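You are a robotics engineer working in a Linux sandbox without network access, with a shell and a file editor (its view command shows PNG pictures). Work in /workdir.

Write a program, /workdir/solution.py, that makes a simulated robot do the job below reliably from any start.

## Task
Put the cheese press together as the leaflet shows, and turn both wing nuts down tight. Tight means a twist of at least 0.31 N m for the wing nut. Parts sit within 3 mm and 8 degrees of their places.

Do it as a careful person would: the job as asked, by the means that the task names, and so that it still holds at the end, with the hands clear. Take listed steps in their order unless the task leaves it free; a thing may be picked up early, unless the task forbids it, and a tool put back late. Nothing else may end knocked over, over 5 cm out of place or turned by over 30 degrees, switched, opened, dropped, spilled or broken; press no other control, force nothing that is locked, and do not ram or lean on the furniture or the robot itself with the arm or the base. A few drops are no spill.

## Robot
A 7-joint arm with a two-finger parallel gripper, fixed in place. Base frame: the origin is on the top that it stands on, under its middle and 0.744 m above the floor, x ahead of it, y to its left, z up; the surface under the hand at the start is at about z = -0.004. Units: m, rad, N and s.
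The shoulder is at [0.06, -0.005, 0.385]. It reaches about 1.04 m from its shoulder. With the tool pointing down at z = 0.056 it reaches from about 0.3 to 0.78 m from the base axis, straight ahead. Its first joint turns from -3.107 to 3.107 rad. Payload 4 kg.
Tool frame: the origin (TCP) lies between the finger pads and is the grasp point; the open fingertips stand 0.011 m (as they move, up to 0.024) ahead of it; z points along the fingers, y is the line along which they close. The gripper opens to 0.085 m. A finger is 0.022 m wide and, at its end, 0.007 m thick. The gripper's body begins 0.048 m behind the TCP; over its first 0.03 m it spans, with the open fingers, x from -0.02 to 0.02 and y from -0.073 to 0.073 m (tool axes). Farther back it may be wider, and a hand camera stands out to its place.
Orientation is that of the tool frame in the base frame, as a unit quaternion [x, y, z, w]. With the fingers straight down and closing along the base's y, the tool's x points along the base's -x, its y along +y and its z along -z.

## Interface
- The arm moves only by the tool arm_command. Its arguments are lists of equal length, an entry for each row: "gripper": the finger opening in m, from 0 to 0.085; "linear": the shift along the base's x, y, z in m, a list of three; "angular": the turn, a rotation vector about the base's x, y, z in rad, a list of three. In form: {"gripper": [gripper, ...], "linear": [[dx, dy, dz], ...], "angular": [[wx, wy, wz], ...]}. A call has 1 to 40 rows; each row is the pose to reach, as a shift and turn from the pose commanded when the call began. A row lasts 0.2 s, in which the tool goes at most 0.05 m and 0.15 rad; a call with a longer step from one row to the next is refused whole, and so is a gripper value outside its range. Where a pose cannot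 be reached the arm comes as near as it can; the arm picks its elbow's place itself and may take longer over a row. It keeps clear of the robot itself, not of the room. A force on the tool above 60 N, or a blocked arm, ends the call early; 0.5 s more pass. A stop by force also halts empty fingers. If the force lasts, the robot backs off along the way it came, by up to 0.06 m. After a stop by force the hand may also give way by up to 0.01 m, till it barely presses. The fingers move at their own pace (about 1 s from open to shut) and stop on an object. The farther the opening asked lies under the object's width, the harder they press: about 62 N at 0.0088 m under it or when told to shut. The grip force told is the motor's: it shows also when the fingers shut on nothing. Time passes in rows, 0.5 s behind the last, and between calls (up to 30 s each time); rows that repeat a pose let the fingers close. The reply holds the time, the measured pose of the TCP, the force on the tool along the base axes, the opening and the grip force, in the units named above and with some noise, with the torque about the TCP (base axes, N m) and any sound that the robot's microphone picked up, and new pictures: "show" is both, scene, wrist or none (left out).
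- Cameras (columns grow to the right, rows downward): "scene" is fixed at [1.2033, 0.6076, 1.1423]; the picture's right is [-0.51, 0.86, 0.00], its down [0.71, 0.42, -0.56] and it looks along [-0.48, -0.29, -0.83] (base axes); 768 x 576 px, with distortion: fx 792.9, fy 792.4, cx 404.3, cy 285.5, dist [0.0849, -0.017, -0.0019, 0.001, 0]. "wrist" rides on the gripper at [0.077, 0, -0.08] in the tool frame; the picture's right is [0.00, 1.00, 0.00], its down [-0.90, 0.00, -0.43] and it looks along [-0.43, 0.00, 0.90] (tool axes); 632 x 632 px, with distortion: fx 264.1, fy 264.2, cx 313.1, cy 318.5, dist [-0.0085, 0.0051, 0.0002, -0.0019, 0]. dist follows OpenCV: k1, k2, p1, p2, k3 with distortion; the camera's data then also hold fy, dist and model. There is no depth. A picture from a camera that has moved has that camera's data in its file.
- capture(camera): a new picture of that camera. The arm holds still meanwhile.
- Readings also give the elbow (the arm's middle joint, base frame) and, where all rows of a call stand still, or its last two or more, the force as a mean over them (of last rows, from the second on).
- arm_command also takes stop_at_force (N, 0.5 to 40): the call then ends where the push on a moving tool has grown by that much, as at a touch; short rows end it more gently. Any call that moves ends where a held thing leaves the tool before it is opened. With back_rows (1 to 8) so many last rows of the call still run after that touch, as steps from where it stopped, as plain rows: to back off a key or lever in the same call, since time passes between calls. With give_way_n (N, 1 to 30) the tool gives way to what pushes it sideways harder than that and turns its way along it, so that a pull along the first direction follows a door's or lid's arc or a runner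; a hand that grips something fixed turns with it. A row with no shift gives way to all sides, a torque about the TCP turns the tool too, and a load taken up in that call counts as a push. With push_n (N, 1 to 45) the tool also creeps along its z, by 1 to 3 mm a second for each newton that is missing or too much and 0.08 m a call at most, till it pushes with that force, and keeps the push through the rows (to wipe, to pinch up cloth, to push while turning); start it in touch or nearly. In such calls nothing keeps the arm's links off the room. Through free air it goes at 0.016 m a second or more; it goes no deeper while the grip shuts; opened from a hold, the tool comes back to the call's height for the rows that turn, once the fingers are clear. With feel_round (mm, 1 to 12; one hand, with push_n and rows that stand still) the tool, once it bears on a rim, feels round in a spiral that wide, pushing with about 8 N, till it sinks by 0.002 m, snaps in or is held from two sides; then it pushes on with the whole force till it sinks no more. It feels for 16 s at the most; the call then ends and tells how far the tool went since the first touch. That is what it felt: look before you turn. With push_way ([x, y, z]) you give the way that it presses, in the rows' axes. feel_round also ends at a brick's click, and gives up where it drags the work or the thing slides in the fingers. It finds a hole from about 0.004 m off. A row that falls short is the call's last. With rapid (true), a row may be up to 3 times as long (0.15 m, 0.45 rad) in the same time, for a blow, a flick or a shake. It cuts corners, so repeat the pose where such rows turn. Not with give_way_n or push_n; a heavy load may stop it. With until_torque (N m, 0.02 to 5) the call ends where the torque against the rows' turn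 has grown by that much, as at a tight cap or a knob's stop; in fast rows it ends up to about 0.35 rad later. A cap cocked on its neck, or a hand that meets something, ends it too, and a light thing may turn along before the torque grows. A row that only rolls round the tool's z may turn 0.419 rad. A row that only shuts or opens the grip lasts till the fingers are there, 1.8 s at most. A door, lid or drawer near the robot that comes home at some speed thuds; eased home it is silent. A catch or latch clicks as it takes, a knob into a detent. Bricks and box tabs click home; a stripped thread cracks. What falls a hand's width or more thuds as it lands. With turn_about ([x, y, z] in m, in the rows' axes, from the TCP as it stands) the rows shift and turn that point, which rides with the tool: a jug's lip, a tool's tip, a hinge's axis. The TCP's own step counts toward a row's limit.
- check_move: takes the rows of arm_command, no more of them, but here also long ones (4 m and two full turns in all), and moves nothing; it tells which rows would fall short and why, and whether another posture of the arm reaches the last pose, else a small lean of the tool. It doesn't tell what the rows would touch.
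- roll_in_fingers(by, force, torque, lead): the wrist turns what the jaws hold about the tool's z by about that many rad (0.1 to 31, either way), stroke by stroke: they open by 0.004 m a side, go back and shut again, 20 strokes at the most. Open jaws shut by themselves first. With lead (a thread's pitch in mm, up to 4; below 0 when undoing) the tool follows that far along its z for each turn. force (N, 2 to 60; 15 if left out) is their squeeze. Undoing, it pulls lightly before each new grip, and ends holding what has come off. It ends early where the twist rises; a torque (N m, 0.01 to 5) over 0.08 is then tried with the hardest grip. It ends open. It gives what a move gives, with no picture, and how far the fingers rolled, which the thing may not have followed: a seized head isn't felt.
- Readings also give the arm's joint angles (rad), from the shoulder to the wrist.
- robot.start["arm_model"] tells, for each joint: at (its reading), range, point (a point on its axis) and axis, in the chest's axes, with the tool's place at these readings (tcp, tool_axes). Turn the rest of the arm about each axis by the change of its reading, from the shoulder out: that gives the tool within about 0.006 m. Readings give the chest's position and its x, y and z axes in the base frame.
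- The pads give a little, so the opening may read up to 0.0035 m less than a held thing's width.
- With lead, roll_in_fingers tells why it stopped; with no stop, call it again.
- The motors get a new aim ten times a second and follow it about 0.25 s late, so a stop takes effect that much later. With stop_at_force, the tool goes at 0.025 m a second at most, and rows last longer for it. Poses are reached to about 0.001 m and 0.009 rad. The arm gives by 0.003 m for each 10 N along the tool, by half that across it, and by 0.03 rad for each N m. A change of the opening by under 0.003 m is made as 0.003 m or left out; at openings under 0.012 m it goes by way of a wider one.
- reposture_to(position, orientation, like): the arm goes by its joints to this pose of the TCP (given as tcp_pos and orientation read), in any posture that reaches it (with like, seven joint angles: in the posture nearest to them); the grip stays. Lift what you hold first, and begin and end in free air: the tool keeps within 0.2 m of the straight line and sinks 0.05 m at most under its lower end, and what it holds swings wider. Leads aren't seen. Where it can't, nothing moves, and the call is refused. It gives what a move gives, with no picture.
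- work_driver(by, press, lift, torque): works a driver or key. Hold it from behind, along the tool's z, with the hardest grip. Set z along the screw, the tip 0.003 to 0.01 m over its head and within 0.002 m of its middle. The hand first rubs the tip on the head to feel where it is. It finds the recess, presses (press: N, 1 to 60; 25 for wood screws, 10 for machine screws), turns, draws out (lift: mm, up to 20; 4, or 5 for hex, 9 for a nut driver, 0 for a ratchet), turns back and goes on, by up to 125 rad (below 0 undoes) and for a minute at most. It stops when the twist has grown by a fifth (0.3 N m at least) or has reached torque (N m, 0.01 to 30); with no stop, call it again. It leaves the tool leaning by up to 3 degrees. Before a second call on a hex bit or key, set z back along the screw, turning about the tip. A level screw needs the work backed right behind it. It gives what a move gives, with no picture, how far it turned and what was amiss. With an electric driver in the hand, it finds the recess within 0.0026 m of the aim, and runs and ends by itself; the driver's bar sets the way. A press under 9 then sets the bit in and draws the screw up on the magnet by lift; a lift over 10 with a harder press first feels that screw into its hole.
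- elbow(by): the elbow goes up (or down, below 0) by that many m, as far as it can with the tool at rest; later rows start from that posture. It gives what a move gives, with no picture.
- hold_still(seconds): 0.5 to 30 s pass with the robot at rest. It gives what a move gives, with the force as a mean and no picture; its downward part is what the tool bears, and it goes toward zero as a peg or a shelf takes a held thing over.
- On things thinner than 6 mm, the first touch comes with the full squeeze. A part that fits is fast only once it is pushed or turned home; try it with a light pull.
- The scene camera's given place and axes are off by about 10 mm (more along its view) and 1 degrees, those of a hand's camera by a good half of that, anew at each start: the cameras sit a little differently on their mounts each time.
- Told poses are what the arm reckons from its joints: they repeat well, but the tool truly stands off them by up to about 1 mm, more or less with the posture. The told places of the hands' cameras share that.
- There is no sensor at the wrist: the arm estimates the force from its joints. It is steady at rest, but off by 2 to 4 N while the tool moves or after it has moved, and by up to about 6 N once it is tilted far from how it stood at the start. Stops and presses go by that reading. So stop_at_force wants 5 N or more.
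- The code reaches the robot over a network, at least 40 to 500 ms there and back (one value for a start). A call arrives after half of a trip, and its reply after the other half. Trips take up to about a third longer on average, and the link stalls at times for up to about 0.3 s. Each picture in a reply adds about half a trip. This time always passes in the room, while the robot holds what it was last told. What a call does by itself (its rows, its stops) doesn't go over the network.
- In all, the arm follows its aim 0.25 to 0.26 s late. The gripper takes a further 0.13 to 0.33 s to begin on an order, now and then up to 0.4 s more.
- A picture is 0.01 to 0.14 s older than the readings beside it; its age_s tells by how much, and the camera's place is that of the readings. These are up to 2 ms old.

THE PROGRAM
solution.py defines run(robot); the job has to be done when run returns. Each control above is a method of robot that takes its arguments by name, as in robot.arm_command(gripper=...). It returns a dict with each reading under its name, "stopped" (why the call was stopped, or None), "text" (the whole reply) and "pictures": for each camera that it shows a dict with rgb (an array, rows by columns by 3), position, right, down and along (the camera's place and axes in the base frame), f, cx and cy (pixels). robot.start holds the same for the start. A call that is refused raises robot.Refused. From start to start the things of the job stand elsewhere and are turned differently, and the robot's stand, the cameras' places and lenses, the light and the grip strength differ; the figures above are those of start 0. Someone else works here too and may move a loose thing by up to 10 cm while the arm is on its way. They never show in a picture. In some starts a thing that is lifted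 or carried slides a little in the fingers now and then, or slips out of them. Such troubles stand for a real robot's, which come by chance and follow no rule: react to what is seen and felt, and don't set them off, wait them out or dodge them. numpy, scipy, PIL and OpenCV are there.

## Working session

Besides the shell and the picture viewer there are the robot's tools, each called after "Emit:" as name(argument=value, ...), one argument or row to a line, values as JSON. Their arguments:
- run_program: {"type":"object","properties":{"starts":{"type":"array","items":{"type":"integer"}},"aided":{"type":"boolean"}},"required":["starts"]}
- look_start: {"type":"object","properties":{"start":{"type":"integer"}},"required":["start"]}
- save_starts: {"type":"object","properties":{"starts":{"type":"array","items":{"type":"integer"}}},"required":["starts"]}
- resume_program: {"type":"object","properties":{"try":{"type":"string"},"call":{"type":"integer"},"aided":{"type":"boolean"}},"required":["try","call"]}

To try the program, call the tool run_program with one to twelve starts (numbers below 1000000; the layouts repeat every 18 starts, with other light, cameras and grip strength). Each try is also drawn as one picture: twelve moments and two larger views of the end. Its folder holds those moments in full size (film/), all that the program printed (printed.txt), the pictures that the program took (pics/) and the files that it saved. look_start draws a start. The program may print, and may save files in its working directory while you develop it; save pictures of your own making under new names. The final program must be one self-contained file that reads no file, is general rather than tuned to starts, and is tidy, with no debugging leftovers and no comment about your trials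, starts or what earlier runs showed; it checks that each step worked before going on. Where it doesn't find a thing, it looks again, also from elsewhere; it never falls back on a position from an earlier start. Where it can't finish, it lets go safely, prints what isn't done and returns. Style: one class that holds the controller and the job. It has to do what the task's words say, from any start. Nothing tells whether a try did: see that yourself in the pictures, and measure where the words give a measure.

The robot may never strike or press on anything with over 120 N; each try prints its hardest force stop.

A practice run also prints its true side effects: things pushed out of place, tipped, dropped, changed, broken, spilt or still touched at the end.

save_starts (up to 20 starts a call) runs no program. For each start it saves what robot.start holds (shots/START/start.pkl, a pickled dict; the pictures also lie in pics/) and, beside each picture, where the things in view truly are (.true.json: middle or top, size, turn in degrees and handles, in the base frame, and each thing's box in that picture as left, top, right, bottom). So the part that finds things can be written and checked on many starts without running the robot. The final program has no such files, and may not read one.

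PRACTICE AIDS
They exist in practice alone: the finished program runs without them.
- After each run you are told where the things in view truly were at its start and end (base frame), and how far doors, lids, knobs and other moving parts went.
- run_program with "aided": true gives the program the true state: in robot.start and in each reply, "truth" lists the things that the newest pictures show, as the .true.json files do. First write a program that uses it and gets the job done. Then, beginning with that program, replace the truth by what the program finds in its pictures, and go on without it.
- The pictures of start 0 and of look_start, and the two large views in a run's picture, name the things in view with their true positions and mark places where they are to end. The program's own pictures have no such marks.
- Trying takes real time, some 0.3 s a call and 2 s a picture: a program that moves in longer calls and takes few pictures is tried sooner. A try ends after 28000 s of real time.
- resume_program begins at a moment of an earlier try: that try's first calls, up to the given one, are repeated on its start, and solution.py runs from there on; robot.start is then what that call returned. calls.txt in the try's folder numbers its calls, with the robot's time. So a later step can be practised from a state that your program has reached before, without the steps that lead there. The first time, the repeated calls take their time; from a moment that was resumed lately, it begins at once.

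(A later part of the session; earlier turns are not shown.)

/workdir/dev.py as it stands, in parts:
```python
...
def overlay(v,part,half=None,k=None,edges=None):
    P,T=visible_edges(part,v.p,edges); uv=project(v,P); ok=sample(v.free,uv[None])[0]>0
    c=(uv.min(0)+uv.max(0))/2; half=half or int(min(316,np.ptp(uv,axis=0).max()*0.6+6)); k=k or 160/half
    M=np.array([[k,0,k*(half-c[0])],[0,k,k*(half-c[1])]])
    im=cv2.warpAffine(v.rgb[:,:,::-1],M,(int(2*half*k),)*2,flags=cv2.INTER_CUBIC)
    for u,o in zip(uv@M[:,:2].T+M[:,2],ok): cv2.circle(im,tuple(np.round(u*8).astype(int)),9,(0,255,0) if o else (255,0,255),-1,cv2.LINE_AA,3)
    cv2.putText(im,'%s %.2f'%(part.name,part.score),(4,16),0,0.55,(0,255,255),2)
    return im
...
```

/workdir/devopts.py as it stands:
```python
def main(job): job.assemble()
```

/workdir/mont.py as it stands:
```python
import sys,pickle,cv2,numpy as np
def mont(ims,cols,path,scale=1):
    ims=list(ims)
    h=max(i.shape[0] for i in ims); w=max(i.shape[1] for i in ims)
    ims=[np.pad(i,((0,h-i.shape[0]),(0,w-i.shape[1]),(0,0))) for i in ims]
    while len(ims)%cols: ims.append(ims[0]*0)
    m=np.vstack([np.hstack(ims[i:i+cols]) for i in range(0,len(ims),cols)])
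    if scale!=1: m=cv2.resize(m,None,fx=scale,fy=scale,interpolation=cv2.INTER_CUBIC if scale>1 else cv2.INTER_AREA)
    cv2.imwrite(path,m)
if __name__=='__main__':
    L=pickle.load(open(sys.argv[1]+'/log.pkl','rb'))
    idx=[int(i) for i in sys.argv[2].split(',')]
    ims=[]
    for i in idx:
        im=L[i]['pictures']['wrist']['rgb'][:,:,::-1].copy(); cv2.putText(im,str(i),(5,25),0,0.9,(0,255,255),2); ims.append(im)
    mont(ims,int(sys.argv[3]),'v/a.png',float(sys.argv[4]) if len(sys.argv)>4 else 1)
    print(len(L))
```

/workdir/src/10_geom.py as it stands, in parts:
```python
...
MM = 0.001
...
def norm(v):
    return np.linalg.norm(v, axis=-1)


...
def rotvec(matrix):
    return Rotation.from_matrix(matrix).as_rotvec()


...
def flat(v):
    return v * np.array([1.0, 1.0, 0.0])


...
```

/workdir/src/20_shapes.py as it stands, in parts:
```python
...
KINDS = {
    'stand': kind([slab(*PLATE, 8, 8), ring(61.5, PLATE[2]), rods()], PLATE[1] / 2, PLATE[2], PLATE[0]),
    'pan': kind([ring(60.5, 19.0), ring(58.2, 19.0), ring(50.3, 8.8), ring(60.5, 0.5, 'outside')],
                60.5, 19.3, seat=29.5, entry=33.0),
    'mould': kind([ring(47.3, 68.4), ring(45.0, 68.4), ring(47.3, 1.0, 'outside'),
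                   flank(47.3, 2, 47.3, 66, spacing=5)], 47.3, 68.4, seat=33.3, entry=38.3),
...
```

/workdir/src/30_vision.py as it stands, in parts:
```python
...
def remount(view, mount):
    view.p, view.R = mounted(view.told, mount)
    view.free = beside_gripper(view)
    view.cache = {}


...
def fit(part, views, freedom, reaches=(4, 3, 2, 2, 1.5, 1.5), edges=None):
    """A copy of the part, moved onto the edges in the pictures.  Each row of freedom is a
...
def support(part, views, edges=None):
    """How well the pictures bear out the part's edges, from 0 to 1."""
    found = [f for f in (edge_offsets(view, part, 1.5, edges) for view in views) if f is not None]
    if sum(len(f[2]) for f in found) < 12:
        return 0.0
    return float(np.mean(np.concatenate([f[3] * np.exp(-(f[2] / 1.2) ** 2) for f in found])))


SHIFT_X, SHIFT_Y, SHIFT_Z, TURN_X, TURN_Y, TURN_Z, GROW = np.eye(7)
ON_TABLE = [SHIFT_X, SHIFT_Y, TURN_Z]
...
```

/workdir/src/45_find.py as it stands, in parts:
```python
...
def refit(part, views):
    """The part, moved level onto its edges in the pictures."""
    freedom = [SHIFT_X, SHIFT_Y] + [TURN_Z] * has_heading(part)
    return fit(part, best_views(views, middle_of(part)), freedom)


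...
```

Emit:
run_program(
  starts=[10],
  aided=true,
)

```text
start 10: the program crashed; ended at 367 s after 199 calls; force stops 0; side effects: none; picture: runs/011_start10/film.png
truly, at the start (base frame, m): cheese press stand middle [0.397, 0.02, 0.098], turned -175.0 degrees; whey pan middle [0.591, 0.083, 0.007], turned -175.0 degrees; cheese mould middle [0.602, -0.045, 0.031], turned 4.0 degrees; follower disc middle [0.722, -0.025, 0.022], turned -175.0 degrees; pusher block middle [0.7, 0.069, 0.04], turned -94.0 degrees; pressure bar middle [0.818, 0.108, 0.006], turned -83.0 degrees; top bar middle [0.748, -0.129, 0.002], turned 2.0 degrees; coil spring middle [0.529, -0.13, 0.016], turned -27.0 degrees; thrust collar middle [0.765, 0.063, 0.002], turned 66.0 degrees; coil spring middle [0.797, -0.046, 0.016], turned -109.0 degrees; thrust collar middle [0.591, 0.083, 0.005], turned 95.0 degrees; wing nut middle [0.698, -0.087, 0.009], turned 5.0 degrees; wing nut middle [0.71, 0.146, 0.004], turned 120.0 degrees; cheese press leaflet middle [0.407, -0.28, 0.126], turned -174.0 degrees
truly, at the end (base frame, m): cheese press stand middle [0.397, 0.02, 0.098], turned -175.0 degrees; whey pan middle [0.397, 0.02, 0.036], turned -169.0 degrees; cheese mould middle [0.397, 0.019, 0.065], turned -6.0 degrees; follower disc middle [0.397, 0.019, 0.059], turned -169.0 degrees; pusher block middle [0.396, 0.019, 0.085], turned -134.0 degrees; pressure bar middle [0.818, 0.108, 0.006], turned -83.0 degrees; top bar middle [0.748, -0.129, 0.002], turned 2.0 degrees; thrust collar middle [0.765, 0.063, 0.002], turned 66.0 degrees; coil spring middle [0.797, -0.046, 0.016], turned -109.0 degrees; thrust collar middle [0.475, 0.15, 0.002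], turned 140.0 degrees; wing nut middle [0.698, -0.087, 0.009], turned 5.0 degrees; wing nut middle [0.71, 0.146, 0.004], turned 120.0 degrees
  0.91 -0.3 ]
[119]   aim [377.  -22.2 101.2] stand [396.2  19.7] 5.55 deg sc 0.56 q [-0.01  0.61  0.1   2.28 -0.24  0.26 -0.12]
[124]   lowered: off [ 0.4  0.7 -0.8]
[126] ===== ('follower', 0) t 233.8
[130] found follower [722.7 -24.9  23.5] yaw 0 tilt 0 sc 0.67 (err [0.7 0.1 1.5] tilt 0)
[130]   pick direct True lean 0 skew 0 yaw -45 p [ 0.   0.  53.6]
[144]   held w 28.4 (28.3) hold [ 0.7 -0.7 54.8] q [ 0.06  1.2   0.26  0.91 -0.28  1.06 -0.61]
[146]   aim [397.3  18.8  90.4] stand [396.5  19.5] 5.61 deg sc 0.59 q [ 0.28  0.23  0.27  2.05 -0.08  0.87 -0.66]
[153]   aim [397.5  19.2  90.4] stand [396.7  19.8] 5.57 deg sc 0.57 q [ 0.2   0.5   0.19  2.2  -0.21  0.45 -0.54]
[159]   lowered: off [ 0.3  0.1 -0.8]
[161] ===== ('pusher', 0) t 295.5
[165] found pusher [700.   68.9  40.5] yaw 0 tilt 0 sc 0.67 (err [ 0.  -0.1  0.5] tilt 0)
[165]   pick direct True lean 0 skew 0 yaw 0 p [ 0.   0.  71.8]
[179]   held w 43.6 (43.5) hold [-0.6  0.  71.7] q [ 0.13  1.12  0.06  1.02 -0.05  1.01 -0.08]
[181]   aim [396.   19.5 115.5] stand [396.5  19.2] 5.68 deg sc 0.57 q [ 0.23  0.2   0.21  2.01 -0.05  0.94 -0.69]
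[188]   aim [396.   20.2 115.5] stand [396.5  19.9] 5.68 deg sc 0.53 q [ 0.18  0.49  0.16  2.19 -0.14  0.48 -0.6 ]
[191]   lowered: off [-0.  -0.1 -0.3]
[193] ===== ('pressure bar', 0) t 351.1
[197] found pressure bar [819.2 108.1   7. ] yaw 97 tilt 0 sc 0.71 (err [1.2 0.1 1. ] tilt 0)
[197]   pick direct False lean 0 skew 9 yaw 97 p [-0.   2.7 27.1]
[199] end t 366.3 real 445
Traceback (most recent call last):
  File "solution.py", line 1317, in run
    try: main(job)
         ~~~~^^^^^
  File "<string>", line 1, in main
  File "solution.py", line 1244, in assemble
    self.fit_part(name, side)
    ~~~~~~~~~~~~~^^^^^^^^^^^^
  File "solution.py", line 1288, in g
    r=f(self,*a,**k)
  File "solution.py", line 1201, in fit_part
    near = self.shift(part, hold, views).p
           ~~~~~~~~~~^^^^^^^^^^^^^^^^^^^
  File "solution.py", line 1221, in shift
    self.pick_up(part, hold, views)
    ~~~~~~~~~~~~^^^^^^^^^^^^^^^^^^^
  File "solution.py", line 1288, in g
    r=f(self,*a,**k)
  File "solution.py", line 1109, in pick_up
    raise RuntimeError(f'the {part.name} is no longer where it was')
RuntimeError: the pressure bar is no longer where it was
```

```bash
cd /workdir && cat >> dev.py <<'E'
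def load_views(d):
    out={}
    for r in pickle.load(open(f'/workdir/runs/{d}/views.pkl','rb')):
        v=Record(rgb=cv2.imread(f'/workdir/runs/{d}/v%04d.png'%r['n'])[:,:,::-1].copy(),K=r['K'],told=r['told'],tool=r['tool'],opening=r['opening'],info=Record(**r))
        out[r['n']]=v
    m=list(out.values())[-1].info.mount
    for v in out.values(): remount(v,m)
    return out
E
head -22 runs/011_start10/printed.txt | cut -c1-220; sed -n '176,200p' runs/011_start10/dev_calls.txt | cut -c1-230; python3 - <<'E'
from dev import *
V=load_views('011_start10'); print([(n,v.info.who) for n,v in V.items()][-6:])
v=V[199]; bar=[p for p in v.info.loose if p.name=='pressure bar'][0]
s=refit(bar,[V[195],V[197],v]); print(bar.p,s.p,s.score,support(s,[v]),support(bar,[v]))
s2=refit(bar,[v]); print(s2.p,s2.score)
mont([overlay(V[195],s,k=1.5,half=200),overlay(V[197],s,k=1.5,half=200),overlay(v,s,k=1.5,half=200)],3,'v/a.png')
E
```

```text
[30] mount [ 0.  -3.9 -7.2 -0.2  4.9  4.4] table -0.0016 scale 0.998 stand [397.3  19.5  14.8] yaw 5 tilt 0 sc 0.56 leaflet True scores [('pan', 0.65), ('mou', 0.64), ('fol', 0.66), ('pus', 0.64), ('pre', 0.75), ('top', 
[34] found pan [591.9  83.7   8. ] yaw 0 tilt 0 sc 0.69 (err [0.9 0.7 1. ] tilt 0)
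[38] found collar [591.9  83.6   6.4] yaw 0 tilt 0 sc 0.66 (err [0.9 0.6 1.4] tilt 0)
[38]   pick direct True lean 0 skew 0 yaw 45 p [ 0.   0.  25.5]
[53]   held w 22.8 (22.6) hold [ 0.1  0.1 25.9] q [ 0.1   1.   -0.09  1.51  0.12  0.63  0.54]
[53]   set down collar [475.  150.    2.6] yaw 45 tilt 0 sc 0.00
[61] found pan [592.1  83.5   8. ] yaw 0 tilt 0 sc 0.68 (err [1.1 0.5 1. ] tilt 0)
[61] ===== ('pan', 0) t 131.6
[65] found pan [592.   83.4   8. ] yaw 0 tilt 0 sc 0.65 (err [1.  0.4 1. ] tilt 0)
[65]   pick direct True lean 0 skew 0 yaw 15 p [-15.3  57.2  34.6]
[79]   held w 2.8 (2.3) hold [-15.2  57.2  34.6] q [ 0.26  0.98  0.    1.53 -0.01  0.62  0.01]
[81]   aim [376.5  75.1  62.4] stand [397.   19.5] 5.37 deg sc 0.66 q [ 0.22  0.25 -0.01  2.1   0.    0.79  0.13]
[88]   aim [376.1  75.5  62.4] stand [396.6  19.9] 5.31 deg sc 0.64 q [ 0.22  0.74 -0.01  2.27  0.01  0.14  0.13]
[93]   lowered: off [ 0.5  0.  -0.4]
[95] ===== ('mould', 0) t 183.2
[99] found mould [601.9 -44.8  32.5] yaw 0 tilt 0 sc 0.67 (err [-0.1  0.2  1.5] tilt 0)
[99]   pick direct True lean 0 skew 0 yaw -15 p [-11.9 -44.5  70. ]
[113]   held w 4.0 (2.3) hold [-12.  -44.5  69.6] q [-0.07  0.92  0.18  1.52 -0.22  0.71  0.07]
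[115]   aim [377.2 -22.  101.2] stand [396.5  19.9] 5.33 deg sc 0.58 q [ 0.14  0.16  0.25  2.07 -0.05  0.91 -0.3 ]
[119]   aim [377.  -22.2 101.2] stand [396.2  19.7] 5.55 deg sc 0.56 q [-0.01  0.61  0.1   2.28 -0.24  0.26 -0.12]
[124]   lowered: off [ 0.4  0.7 -0.8]
[126] ===== ('follower', 0) t 233.8
[(178, 'pick_up'), (181, 'aim'), (188, 'aim'), (195, 'inspect'), (197, 'inspect'), (199, 'pick_up')]
[ 0.8192  0.1081 -0.0016] [ 0.8191  0.1081 -0.0016] 0.5183401103885267 0.13730622282125612 0.1253680109187017
[ 0.8174  0.1089 -0.0016] 0.3653063627353559
```

View /workdir/v/a.png

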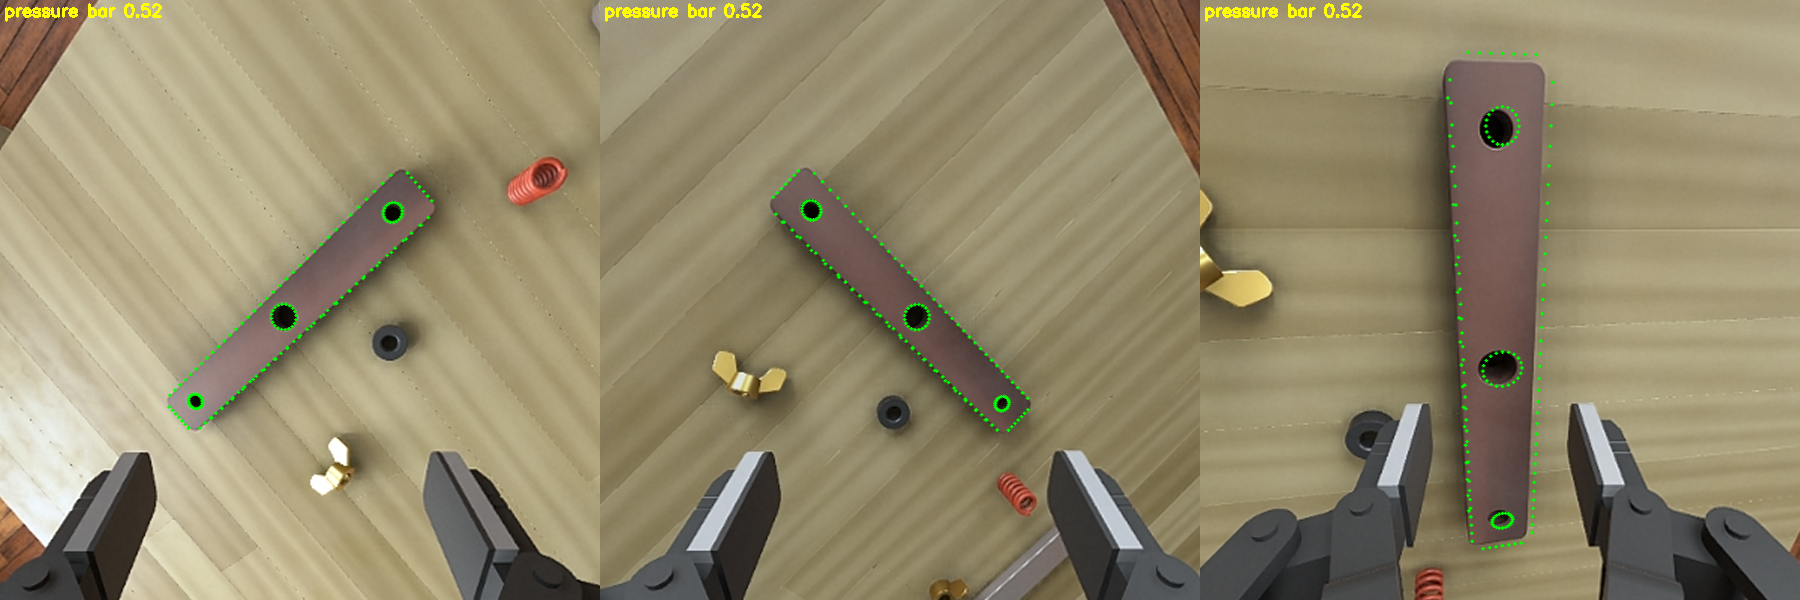

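```bash
cd /workdir && tail -3 runs/011_start10/dev_calls.txt | cut -c1-230; ls runs/011_start10/pics | tail -3; cat runs/011_start10/pics/$(ls runs/011_start10/pics | grep -v true | grep json | tail -1); python3 - <<'E'
from dev import *
V=load_views('011_start10')
for n,v in V.items():
    if n<30: continue
    i=v.info; s=''
    if i.who=='pick_up' and i.held is None:
        part=min(i.loose,key=lambda p:norm(flat(p.p-v.tool[0]))-KINDS[p.name].radius*MM*(KINDS[p.name].radius>45))
        f=fit(part,[v],ON_TABLE+[SHIFT_Z],(6,4,3,2,2,1.5,1.5)); s='%s %s %.2f'%(part.name,np.round((f.p-part.p)*1000,1),f.score)
    print(n,i.who,np.round((v.told[0]-v.tool[0])@v.tool[1]*1000,1),np.round(rotvec(v.tool[1].T@v.told[1])*1000),s)
E
```

```text
194 arm_command 17 {} t 355.7 [0.7671, 0.1002, 0.1678] F [-1.9, 0.1, 2.3] T [0.07, -0.25, -0.11] w 0.0852 0.1 q [ 0.21  0.98  0.16  1.12 -0.2   0.75 -0.67]  
196 arm_command 23 {} t 361.2 [0.7665, 0.1004, 0.1692] F [-1.1, 1.93, 1.85] T [-0.25, -0.28, -0.23] w 0.0852 0.1 q [ 0.03  0.99 -0.23  1.12  0.27  0.74  0.64]  
198 arm_command 15 {} t 366.3 [0.8104, 0.1066, 0.0771] F [0.9, 1.2, 2.4] T [-0.18, 0.08, -0.19] w 0.0464 0.0 q [ 0.06  1.36 -0.36  0.54  0.4   1.11  1.43]  
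229_wrist.png
231_wrist.json
231_wrist.png
{"position": [0.7865, 0.1801, 0.1536], "right": [0.9803, 0.1229, 0.1548], "down": [0.0458, -0.9031, 0.427], "along": [0.1923, -0.4116, -0.8909], "f": 264.1, "cx": 313.1, "cy": 318.5, "fy": 264.2, "dist": [-0.0085, 0.0051, 0.0002, -0.0019, 0], "model": "radial", "age_s": 0.123}30 look_round [ 75.9  -0.9 -81. ] [-351. -347. 1542.] 
32 inspect [ 76.   -0.8 -80.5] [-349. -352. 1540.] 
34 inspect [ 75.8  -0.8 -80.8] [-349. -347. 1541.] 
36 inspect [ 75.7  -0.6 -80.7] [-350. -347. 1541.] 
38 inspect [ 75.9  -0.3 -80.7] [-351. -350. 1543.] 
40 pick_up [ 75.5  -0.7 -80.7] [-348. -350. 1542.] pan [-0.1 -0.1 -0.3] 0.68
52 pick_up [ 75.9  -0.5 -80.8] [-350. -350. 1542.] 
59 inspect [ 76.   -0.4 -81. ] [-350. -350. 1540.] 
61 inspect [ 75.9  -0.3 -80.8] [-349. -348. 1542.] 
63 inspect [ 75.6  -0.2 -81. ] [-349. -348. 1542.] 
65 inspect [ 76.1  -0.2 -81.3] [-350. -349. 1541.] 
67 pick_up [ 76.1  -0.6 -80.8] [-349. -349. 1541.] pan [-0.1  0.5 -0.6] 0.67
78 pick_up [ 76.   -0.5 -81.1] [-349. -348. 1542.] 
81 aim [ 76.1  -0.5 -80.9] [-351. -349. 1541.] 
88 aim [ 76.1  -0.4 -80.6] [-350. -351. 1540.] 
97 inspect [ 75.6  -1.1 -80.8] [-350. -350. 1540.] 
99 inspect [ 75.8  -1.  -81. ] [-349. -347. 1542.] 
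101 pick_up [ 75.5  -0.2 -80.6] [-350. -349. 1543.] mould [-0.3 -0.3  0. ] 0.77
112 pick_up [ 76.   -0.5 -80.8] [-349. -349. 1542.] 
115 aim [ 75.9  -0.8 -80.8] [-350. -348. 1540.] 
119 aim [ 75.8  -0.3 -80.9] [-350. -348. 1542.] 
128 inspect [ 75.7  -0.7 -81. ] [-350. -347. 1541.] 
130 inspect [ 76.1  -0.4 -81. ] [-351. -349. 1541.] 
132 pick_up [ 75.6  -0.8 -81.6] [-347. -347. 1542.] follower [ 0.3 -0.   1.2] 0.72
143 pick_up [ 75.7  -0.7 -80.9] [-350. -346. 1542.] 
146 aim [ 75.7  -0.3 -80.7] [-349. -348. 1541.] 
153 aim [ 76.   -0.3 -81. ] [-348. -348. 1543.] 
163 inspect [ 75.5  -0.4 -80.7] [-349. -348. 1541.] 
165 inspect [ 75.8  -0.5 -81. ] [-348. -348. 1541.] 
167 pick_up [ 75.6  -0.8 -80.3] [-351. -350. 1540.] pusher [-0.2  0.1 -0.1] 0.63
178 pick_up [ 75.8  -0.6 -81.2] [-350. -348. 1541.] 
181 aim [ 76.1  -0.6 -80.8] [-350. -347. 1541.] 
188 aim [ 75.7  -0.4 -81. ] [-349. -348. 1541.] 
195 inspect [ 75.7  -0.5 -80.8] [-348. -349. 1540.] 
197 inspect [ 76.   -0.5 -81. ] [-348. -348. 1543.] 
199 pick_up [ 75.8  -2.2 -78. ] [-345. -354. 1540.] pressure bar [-1.5 -1.1 -3.4] 0.67
```

```bash
cd /workdir && ls && wc -l src/*.py devtail.py devopts.py && cat build.sh && cat src/50_press.py
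```

```text
__pycache__
build.sh
cal.py
dev.py
devopts.py
devtail.py
exp1.py
exp2.py
kin.py
lay.py
lib.py
mont.py
o1.txt
o2.txt
pics
prof.py
prof2.py
runs
s2.py
shots
solution.py
src
start0
survey_exp.py
t1.py
t2.py
t3.py
t4.py
t5.py
v
   61 src/10_geom.py
  138 src/20_shapes.py
  298 src/30_vision.py
  164 src/40_space.py
   45 src/45_find.py
   93 src/47_grips.py
  449 src/50_press.py
   72 devtail.py
    1 devopts.py
 1321 total
#!/bin/bash
cd /workdir
if [ "$1" = final ]; then cat src/*.py > solution.py; else cat src/*.py devtail.py > solution.py; fi
python3 -m py_compile solution.py && wc -l solution.py


# ---------------------------------------------------------------------------------------------
# The job
# ---------------------------------------------------------------------------------------------

STEPS = [('pan', 0), ('mould', 0), ('follower', 0), ('pusher', 0), ('pressure bar', 0),
         ('spring', 1), ('spring', -1), ('top bar', 0), ('collar', 1), ('collar', -1), ('nut', 1), ('nut', -1)]
HOME = np.array([0.53, 0.1, 0.33])
WORK_AREA = (np.array([0.5, 0.1, 0.0]), 0.55)
WIDE_OPEN = 0.085
LIKELY, SURE = 0.3, 0.42        # edge support at which a part is worth a closer look, or taken as seen
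TOUCH = 7                       # N
FEELING_ROUND = [heading(2 * np.pi * i / n + n) * radius
                 for radius, n in ((0, 1), (0.0013, 6), (0.0026, 10), (0.004, 14)) for i in range(n)]


class CheesePress:
    """Finds the parts with the hand camera and fits them in the leaflet's order.
    A step that goes wrong raises RuntimeError and is tried again from a fresh look."""

    def __init__(self, robot):
        self.robot = robot
        self.opening = WIDE_OPEN
        self.mount = np.zeros(6)
        self.scenery = [solid(flat(SHOULDER), np.eye(3), radius=0.06, z=(0, 0.42)),
                        solid(np.array([0.0, 0.08, 0.0]), np.eye(3), (0.15, 0.18), z=(0, 0.1))]
        self.stand = self.table = self.free_area = None
        self.loose, self.fitted = [], []
        self.held = self.hold = None
        self.note(robot.start)

    # ----- the arm -----

    def note(self, reply):
        self.p, self.R = np.array(reply['tcp_pos']), Rotation.from_quat(reply['orientation']).as_matrix()
        self.width, self.joints = reply['width'], reply['joint angles']
        self.reply = reply

    def follow(self, poses, **options):
        """Runs the tool through the poses; tells whether it got to the last without a stop."""
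        for first in range(0, len(poses), 24):
            rows = poses[first:first + 24]
            self.note(self.robot.arm_command(gripper=[float(self.opening)] * len(rows),
                                             linear=[(p - self.p).tolist() for p, _ in rows],
                                             angular=[rotvec(axes @ self.R.T).tolist() for _, axes in rows],
                                             **options))
            if self.held and not self.is_gripping(self.hold):
                name, self.held = self.held.name, None
                raise RuntimeError(f'the {name} slipped out of the fingers')
            if any(key.startswith('out of reach') for key in self.reply):
                raise RuntimeError('the arm fell short')
            if self.reply['stopped']:
                return False
        return True

    def is_gripping(self, hold):
        return max(hold.width - 0.0042, hold.shut + 0.0012) < self.width < hold.width + 0.005

    def move(self, p, axes=None, step=0.025):
        """A straight move through free air."""
        if not self.follow(line_between((self.p, self.R), (p, self.R if axes is None else axes), step)):
            raise RuntimeError('the hand met something')

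    def settle(self, p, axes):
        self.move(p, axes)
        for _ in range(3):
            if norm(self.p - p) > 0.0004 or norm(rotvec(self.R @ axes.T)) > 0.004:
                self.move(p, axes)

    def feel(self, p, axes, step=0.003, force=TOUCH):
        """A slow straight move that ends at a touch; tells whether there was one."""
        return not self.follow(line_between((self.p, self.R), (p, axes), step), stop_at_force=force)

    def set_fingers(self, opening):
        self.opening = opening
        self.follow([(self.p, self.R)] * 3)

    def rise_to(self, z):
        if z > self.p[2]:
            self.move(within_reach(at_height(self.p, z), self.R))

    def travel(self, p, axes):
        """Up, round the base and down, as high as the things in the way ask for."""
        spheres, bodies = self.spheres(self.width if self.held else WIDE_OPEN, self.held, self.hold), self.bodies()
        lowest = max(self.p[2], p[2])
        for z in np.arange(lowest, max(lowest, 0.45) + 0.01, 0.02):
            up, over = ((within_reach(at_height(q, z), a), a) for q, a in ((self.p, self.R), (p, axes)))
            swing = [up] + swing_between(up, over, self.joints[6])
            if clearance(*map(np.array, zip(*swing)), spheres, bodies, self.table).min() > 0.022:
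                break
        poses = line_between((self.p, self.R), up) + swing + [over] + line_between(over, (p, axes))
        if not self.follow(poses):
            raise RuntimeError('the hand met something')

    def go_home(self):
        """To the high pose from which the work is seen, with the elbow up and the wrist untwisted."""
        self.rise_to(HOME[2] + 0.04)
        out = float(bearing(HOME - SHOULDER))
        self.note(self.robot.reposture_to(position=HOME.tolist(), like=[out, 0.5, 0, 1.45, 0, 1.2, 0],
                                          orientation=Rotation.from_matrix(pointing_down(out)).as_quat().tolist()))

    # ----- what is where -----

    def seat_of(self, name, side):
        k = self.stand.scale * MM
        return make_part(name, self.stand.p + self.stand.R @ [side * ROD_SPAN * k, 0, KINDS[name].seat * k],
                         self.stand.R, self.stand.scale)

    def bodies(self, but=None):
        parts = [self.stand] + [self.seat_of(*step) for step in self.fitted] + self.loose
        return self.scenery + [body for part in parts if part is not but for body in solids_of(part)]

    def floors(self):
        """Where parts may lie other than on the table: (height, centre, radius)."""
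        k = self.stand.scale * MM
        return [(pan.p[2] + PAN_FLOOR * k, pan.p, 45 * k) for pan in self.loose if pan.name == 'pan']

    def floor_at(self, p):
        return max([z for z, centre, radius in self.floors() if norm(flat(p - centre)) < radius] + [self.table])

    def look(self):
        view = make_view(self.robot.capture(camera='wrist')['pictures']['wrist'], (self.p, self.R), self.width,
                         self.mount)
        return view

    def look_round(self):
        """Pictures of the whole work area."""
        views = []
        for distance_out, sides in ((0.33, (-0.5, 0.2, 0.9)), (0.62, (0.95, 0.55, 0.15, -0.25))):
            for side in sides:
                goal = at_height(SHOULDER + heading(side) * distance_out, HOME[2]), pointing_down(side) @ rot(Y * 0.3)
                self.follow(swing_between((self.p, self.R), goal, self.joints[6]) + [goal])
                views.append(self.look())
        return views

    def get_bearings(self):
        """Calibrates the hand camera, then finds the stand, the leaflet and the loose parts."""
        self.go_home()
        views = []
        for roll, tilt in ((2.4, 0 * X), (1.2, Y), (0, X), (0, -Y), (0, -X), (-1.2, Y), (-2.4, 0 * X)):
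            goal = HOME, pointing_down(bearing(HOME - SHOULDER) + roll) @ rot(0.45 * tilt)
            self.follow(swing_between((self.p, self.R), goal, self.joints[6]) + [goal])
            views.append(self.look())
        views += self.look_round()
        pairs = matched_rays(views)
        self.mount = solve_mount(pairs)
        for view in views:
            remount(view, self.mount)
        self.stand = find_stand(views, *WORK_AREA)
        if self.stand.score < SURE:
            raise RuntimeError('the stand is not in sight')
        self.table = self.stand.p[2]
        leaflet = leaflet_solid(triangulated(pairs), self.table)
        self.scenery += [leaflet] if leaflet else []
        self.update(views, *WORK_AREA, LIKELY)
        footprints = [part.p + outline(part) @ part.R.T for part in self.loose + [self.stand] if part.score > SURE]
        self.free_area = cv2.convexHull(np.vstack(footprints + [SHOULDER])[:, :2].astype(np.float32))

    def update(self, views, centre, half, least):
        """Brings the loose parts within a square up to date.  One that isn't seen is kept, with no score."""
        chart = make_map(views, centre, half, 0.002)
        before, self.loose = self.loose, []
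        for name in KINDS:
            wanted = sum(step[0] == name and step not in self.fitted for step in STEPS)
            unseen = []
            for part in (part for part in before if part.name == name):
                seen = refit(part, views) if np.abs(flat(part.p - centre)).max() < half else None
                if seen and seen.score < SURE:
                    unseen.append(posed(part, part.p))
                else:
                    self.loose.append(seen or part)
            if len(self.named(name)) < wanted:
                found = [part for floor in {self.table, *(floor[0] for floor in self.floors())}
                         for part in sightings(name, chart, floor, self.stand.scale, self.bodies())
                         if part.score > least and self.floor_at(part.p) == floor]
                for part in sorted(found, key=lambda part: -part.score):
                    if len(self.named(name)) < wanted and not is_taken(part, self.bodies()):
                        self.loose.append(part)
                        unseen = sorted(unseen, key=lambda old: norm(old.p - part.p))[1:]
            self.loose += unseen[:max(0, wanted - len(self.named(name)))]

    def named(self, name):
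        return [part for part in self.loose if part.name == name]

    def inspect(self, point, least_back=0.12):
        """Two pictures of a place from close by and different sides."""
        self.opening = WIDE_OPEN
        out = bearing(point - SHOULDER)
        lean = np.interp(norm(flat(point - SHOULDER)), (0.15, 0.35, 0.62, 0.9), (-0.45, 0, 0, 0.6))
        views = []
        for roll in np.array([0.8, -0.8]) * np.copysign(1, self.joints[6]):
            axes = rot(np.cross(heading(out), Z) * lean) @ pointing_down(out + roll)
            for back in np.arange(least_back, 0.4, 0.02):
                p = within_reach(point - axes[:, 2] * back, axes)
                if clearance(p, axes, hand_spheres(WIDE_OPEN), self.bodies(), self.table)[0] > 0.03:
                    break
            self.travel(p, axes)
            views.append(self.look())
        return views

    def find(self, name, near):
        """The loose part of that name that is nearest to a place, as seen from close by."""
        for _ in range(3):
            for _ in range(3):
                hints = [part for part in self.named(name) if part.score]
                if not hints:
                    break
                centre = middle_of(min(hints, key=lambda part: norm(part.p - near)))
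                views = self.inspect(centre, 0.17 if name.endswith('bar') else 0.12)
                self.update(views, centre, 0.13, SURE)
                for part in self.named(name):
                    if part.score > SURE and norm(flat(middle_of(part) - centre)) < 0.015:
                        return part, views
            self.survey()
        raise RuntimeError(f'the {name} is not in sight')

    def survey(self):
        self.opening = WIDE_OPEN
        self.go_home()
        views = self.look_round()
        self.check_stand(views)
        self.update(views, *WORK_AREA, LIKELY)

    def check_stand(self, views):
        """Follows the stand, should it have been shifted."""
        seen = fit(self.stand, views, ON_TABLE)
        if seen.score < LIKELY:
            guesses = candidates(make_map(views, self.stand.p, 0.15, 0.003), self.stand, np.arange(-0.8, 0.8, 0.03), 4)
            seen = max([seen] + [fit(guess, views, ON_TABLE) for guess in guesses], key=lambda stand: stand.score)
        if seen.score < LIKELY:
            raise RuntimeError('the stand is not in sight')
        self.stand = seen

    # ----- planning -----

    @staticmethod
    def spheres(opening, part=None, hold=None):
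        """What may hit something, in the tool's axes: the hand and the part in it."""
        spheres = hand_spheres(opening)
        spheres[spheres[:, 3] > 0.015, 3] += 0.006
        if part is None:
            return spheres
        points = (outline(part)[::2] - hold.p) @ hold.R
        return np.vstack([spheres, np.column_stack([points, np.zeros(len(points))])])

    def effort(self, p, axes, spheres, bodies):
        """How awkward each of the tool's poses is; infinite where it is out of reach or has no room."""
        effort = np.full(len(p), np.inf)
        good = reachable(p, axes)
        if good.any():
            p, axes = p[good], axes[good]
            room = np.clip(clearance(p, axes, spheres, bodies, self.table), 1e-6, 0.04)
            span = norm(wrist_of(p, axes) - SHOULDER)
            strain = np.maximum(0, np.maximum(span - REACH[1], REACH[0] - span) + 0.03)
            twist = roll_of(p, axes) ** 2 * (0.05 + 0.5 * tilt_of(-axes) ** 2)
            effort[good] = np.where(room > 0.0015, 0.008 / room + 18 * strain + twist, np.inf)
        return effort

    def ranked_holds(self, part):
        ways = holds(part, self.floor_at(part.p))
        p, axes = map(np.array, zip(*(tool_pose(part.p, part.R, hold) for hold in ways)))
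        spheres, bodies = self.spheres(ways[0].open), self.bodies(but=part)
        costs = np.max([self.effort(p - axes[..., 2] * back, axes, spheres, bodies) for back in (0, 0.025, 0.05)], 0)
        costs += [hold.cost for hold in ways]
        return [(costs[i], ways[i]) for i in np.argsort(costs) if np.isfinite(costs[i])]

    def best_turn(self, seat, hold):
        """The turn about the vertical in which the part is best put on its seat, and the effort."""
        turns = np.arange(0, 2 * np.pi, np.pi if seat.name.endswith('bar') else np.pi / 12)
        p, axes = tool_pose(seat.p, rot(np.outer(turns, Z)) @ seat.R, hold)
        spheres, bodies = self.spheres(hold.open), self.bodies()
        above = (ROD_TOP - KINDS[seat.name].seat) * seat.scale * MM + 0.03
        costs = np.max([self.effort(p + Z * up, axes, spheres, bodies) for up in (0.004, above)], 0)
        if seat.name == 'nut':
            costs -= 2 * roll_of(p, axes)
        return turns[np.argmin(costs)], costs.min()

    def best_spot(self, part, hold, tilt):
        """Where to set the part down, at that tilt, so that it is easy to take again."""
        rest = resting(part.name, tilt, self.table, part.scale)
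        again = rest if abs(tilt) > 1 else resting(part.name, 0, self.table, part.scale)
        next_hold = min(holds(again, self.table), key=lambda way: way.cost + 0.01 * abs(way.R[2, 2] + 1))
        spots = np.array([(x, y, 0) for x in np.arange(0.1, 0.8, 0.025) for y in np.arange(-0.4, 0.7, 0.025)
                          if cv2.pointPolygonTest(self.free_area, (x, y), True) > -0.02])
        bodies = self.bodies(but=part)
        room = np.min([distance(body, spots + Z * (self.table + 0.01), filled=True) for body in bodies], 0)
        spots, room = spots[room > 0.03], room[room > 0.03]
        turns = rot(np.outer(np.arange(0, 2 * np.pi, np.pi / 8), Z))
        spots, turns = np.repeat(spots, len(turns), 0), np.tile(turns, (len(spots), 1, 1))
        costs = 1.5 * norm(flat(spots - part.p)) + 0.03 / np.repeat(np.minimum(room, 0.08), 16)
        for pose, way, spheres in ((rest, hold, self.spheres(hold.open, part, hold)),
                                   (again, next_hold, self.spheres(next_hold.open))):
            good = np.isfinite(costs)
            costs[good] += self.effort(*tool_pose(spots[good] + pose.p, turns[good] @ pose.R, way), spheres, bodies)
        if not np.isfinite(costs).any():
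            raise RuntimeError(f'there is no free spot for the {part.name}')
        best = np.argmin(costs)
        return posed(part, spots[best] + rest.p, turns[best] @ rest.R)

    # ----- handling -----

    def pick_up(self, part, hold, views):
        self.opening = hold.open
        p, axes = tool_pose(part.p, part.R, hold)
        self.travel(p - axes[:, 2] * 0.05, axes)
        view = self.look()
        seen = refit(part, views + [view])
        if support(seen, [view]) < LIKELY or norm(seen.p - part.p) > 0.004:
            raise RuntimeError(f'the {part.name} is no longer where it was')
        p, axes = tool_pose(seen.p, seen.R, hold)
        self.settle(p - axes[:, 2] * 0.03, axes)
        if hold.above_floor is None:
            if self.feel(p, axes) and norm(self.p - p) > 0.003:
                raise RuntimeError(f'the fingers met something beside the {part.name}')
        else:
            advance = (fingertip(hold.width) - fingertip(hold.open)) * -axes[2, 2]
            self.feel(p, axes)
            self.feel(p - Z * (advance + 0.005), axes, step=0.0015)
            if self.p[2] > p[2] + 0.003:
                raise RuntimeError(f'the fingers met something beside the {part.name}')
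            p = at_height(p, self.p[2] + advance + hold.above_floor)
        self.settle(p, axes)
        self.set_fingers(hold.shut)
        if not self.is_gripping(hold):
            raise RuntimeError(f'the fingers missed the {part.name}')
        self.loose = [other for other in self.loose if other is not part]
        centred = seen.p + self.R[:, 1] * np.dot(self.p - p, self.R[:, 1])
        self.held, self.hold = seen, taken_at(hold, posed(seen, centred), self.p, self.R)
        self.grip_view = self.look()
        self.move(within_reach(self.p + Z * 0.02, self.R), step=0.008)

    def in_hand(self):
        return posed(self.held, *part_pose(self.p, self.R, self.hold))

    def let_go(self):
        self.held = None
        self.set_fingers(self.hold.open)

    def set_down(self, spot):
        p, axes = tool_pose(spot.p, spot.R, self.hold)
        self.travel(p + Z * 0.03, axes)
        self.feel(p - Z * 0.012, axes, step=0.002)
        self.let_go()
        spot.score = SURE
        self.loose.append(spot)
        self.rise_to(self.p[2] + 0.06)

    def aim(self, name, side, turn):
        """The tool's pose for the held part on its seat, after a look at both."""
        view = self.look()
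        part = self.in_hand()
        hide(view, part.p + outline(part) @ part.R.T)
        self.check_stand([view])
        seat = self.seat_of(name, side)
        return tool_pose(seat.p, rot(Z * turn) @ seat.R, self.hold)

    def lower(self, p, axes, tolerance):
        """Lowers the held part till the tool is at p, feeling round where it catches."""
        for shift in FEELING_ROUND:
            self.settle(at_height(p + shift, self.p[2]), axes)
            for _ in range(2):
                if not self.feel(p + shift - Z * 0.008, axes, step=0.002):
                    raise RuntimeError(f'nothing bears the {self.held.name}')
                if self.p[2] < p[2] + tolerance:
                    return
            self.move(self.p + Z * 0.003)
        raise RuntimeError(f"the {self.held.name} doesn't go in")

    def insert(self, name, side, turn):
        spec, k = KINDS[name], self.stand.scale * MM
        seat = self.seat_of(name, side)
        p, axes = tool_pose(seat.p, rot(Z * turn) @ seat.R, self.hold)
        self.travel(p + Z * ((ROD_TOP - spec.seat) * k + 0.03), axes)
        p, axes = self.aim(name, side, turn)
        entry = Z * ((spec.entry - spec.seat) * k + 0.008)
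        self.settle(at_height(p, self.p[2]), axes)
        if self.feel(p + entry, axes, step=0.005, force=10):
            raise RuntimeError(f'the {name} met something on its way down')
        p, axes = self.aim(name, side, turn)
        if name == 'nut':
            self.start_nut(side, p, axes)
        else:
            self.lower(p, axes, 0.002)
        self.let_go()
        self.fitted.append((name, side))
        self.rise_to(self.table + ROD_TOP * k + 0.06)

    def start_nut(self, side, p, axes):
        raise KeyboardInterrupt

    def fit_part(self, name, side):
        """Takes a part of that name, by way of a free spot if need be, and puts it on its seat."""
        near = self.seat_of(name, side).p
        for _ in range(6):
            part, views = self.find(name, near)
            hold, turn = self.choose(part, self.seat_of(name, side))
            if turn is not None:
                self.pick_up(part, hold, views)
                self.insert(name, side, turn)
                return
            near = self.shift(part, hold, views).p
        raise RuntimeError(f'the {name} cannot be brought into a good grip')

    def choose(self, part, seat):
        """The best hold and, if that one brings the part straight to its seat, its turn there."""
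        best = (np.inf, None, None)
        for cost, hold in self.ranked_holds(part):
            if cost > best[0]:
                break
            turn, more = self.best_turn(seat, hold) if hold.direct and is_upright(part) else (None, 1.0)
            if cost + more < best[0]:
                best = (cost + more, hold, turn)
        if best[1] is None:
            raise RuntimeError(f'there is no way to take the {part.name}')
        return best[1:]

    def shift(self, part, hold, views):
        """Moves a part to a free spot, and stands it up if the hold allows."""
        tilt = 0 if is_upright(part) else righting_tilt(hold) if hold.direct else tilt_of(part.R)
        spot = self.best_spot(part, hold, tilt)
        self.pick_up(part, hold, views)
        self.set_down(spot)
        return spot

    def empty_pan(self):
        """Takes out whatever lies in the pan."""
        for _ in range(4):
            pan, _ = self.find('pan', self.stand.p)
            inside = [part for part in self.loose if part.p[2] > self.table + 0.002 and self.floor_at(part.p) > self.table
                      and part is not pan]
            if not inside:
                return
            part, views = self.find(inside[0].name, pan.p)
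            self.shift(part, self.ranked_holds(part)[0][1], views)
        raise RuntimeError('the pan cannot be emptied')

    def assemble(self):
        if self.stand is None:
            self.get_bearings()
        for name, side in STEPS:
            if (name, side) not in self.fitted:
                if name == 'pan':
                    self.empty_pan()
                self.fit_part(name, side)


def run(robot):
    CheesePress(robot).assemble()
```

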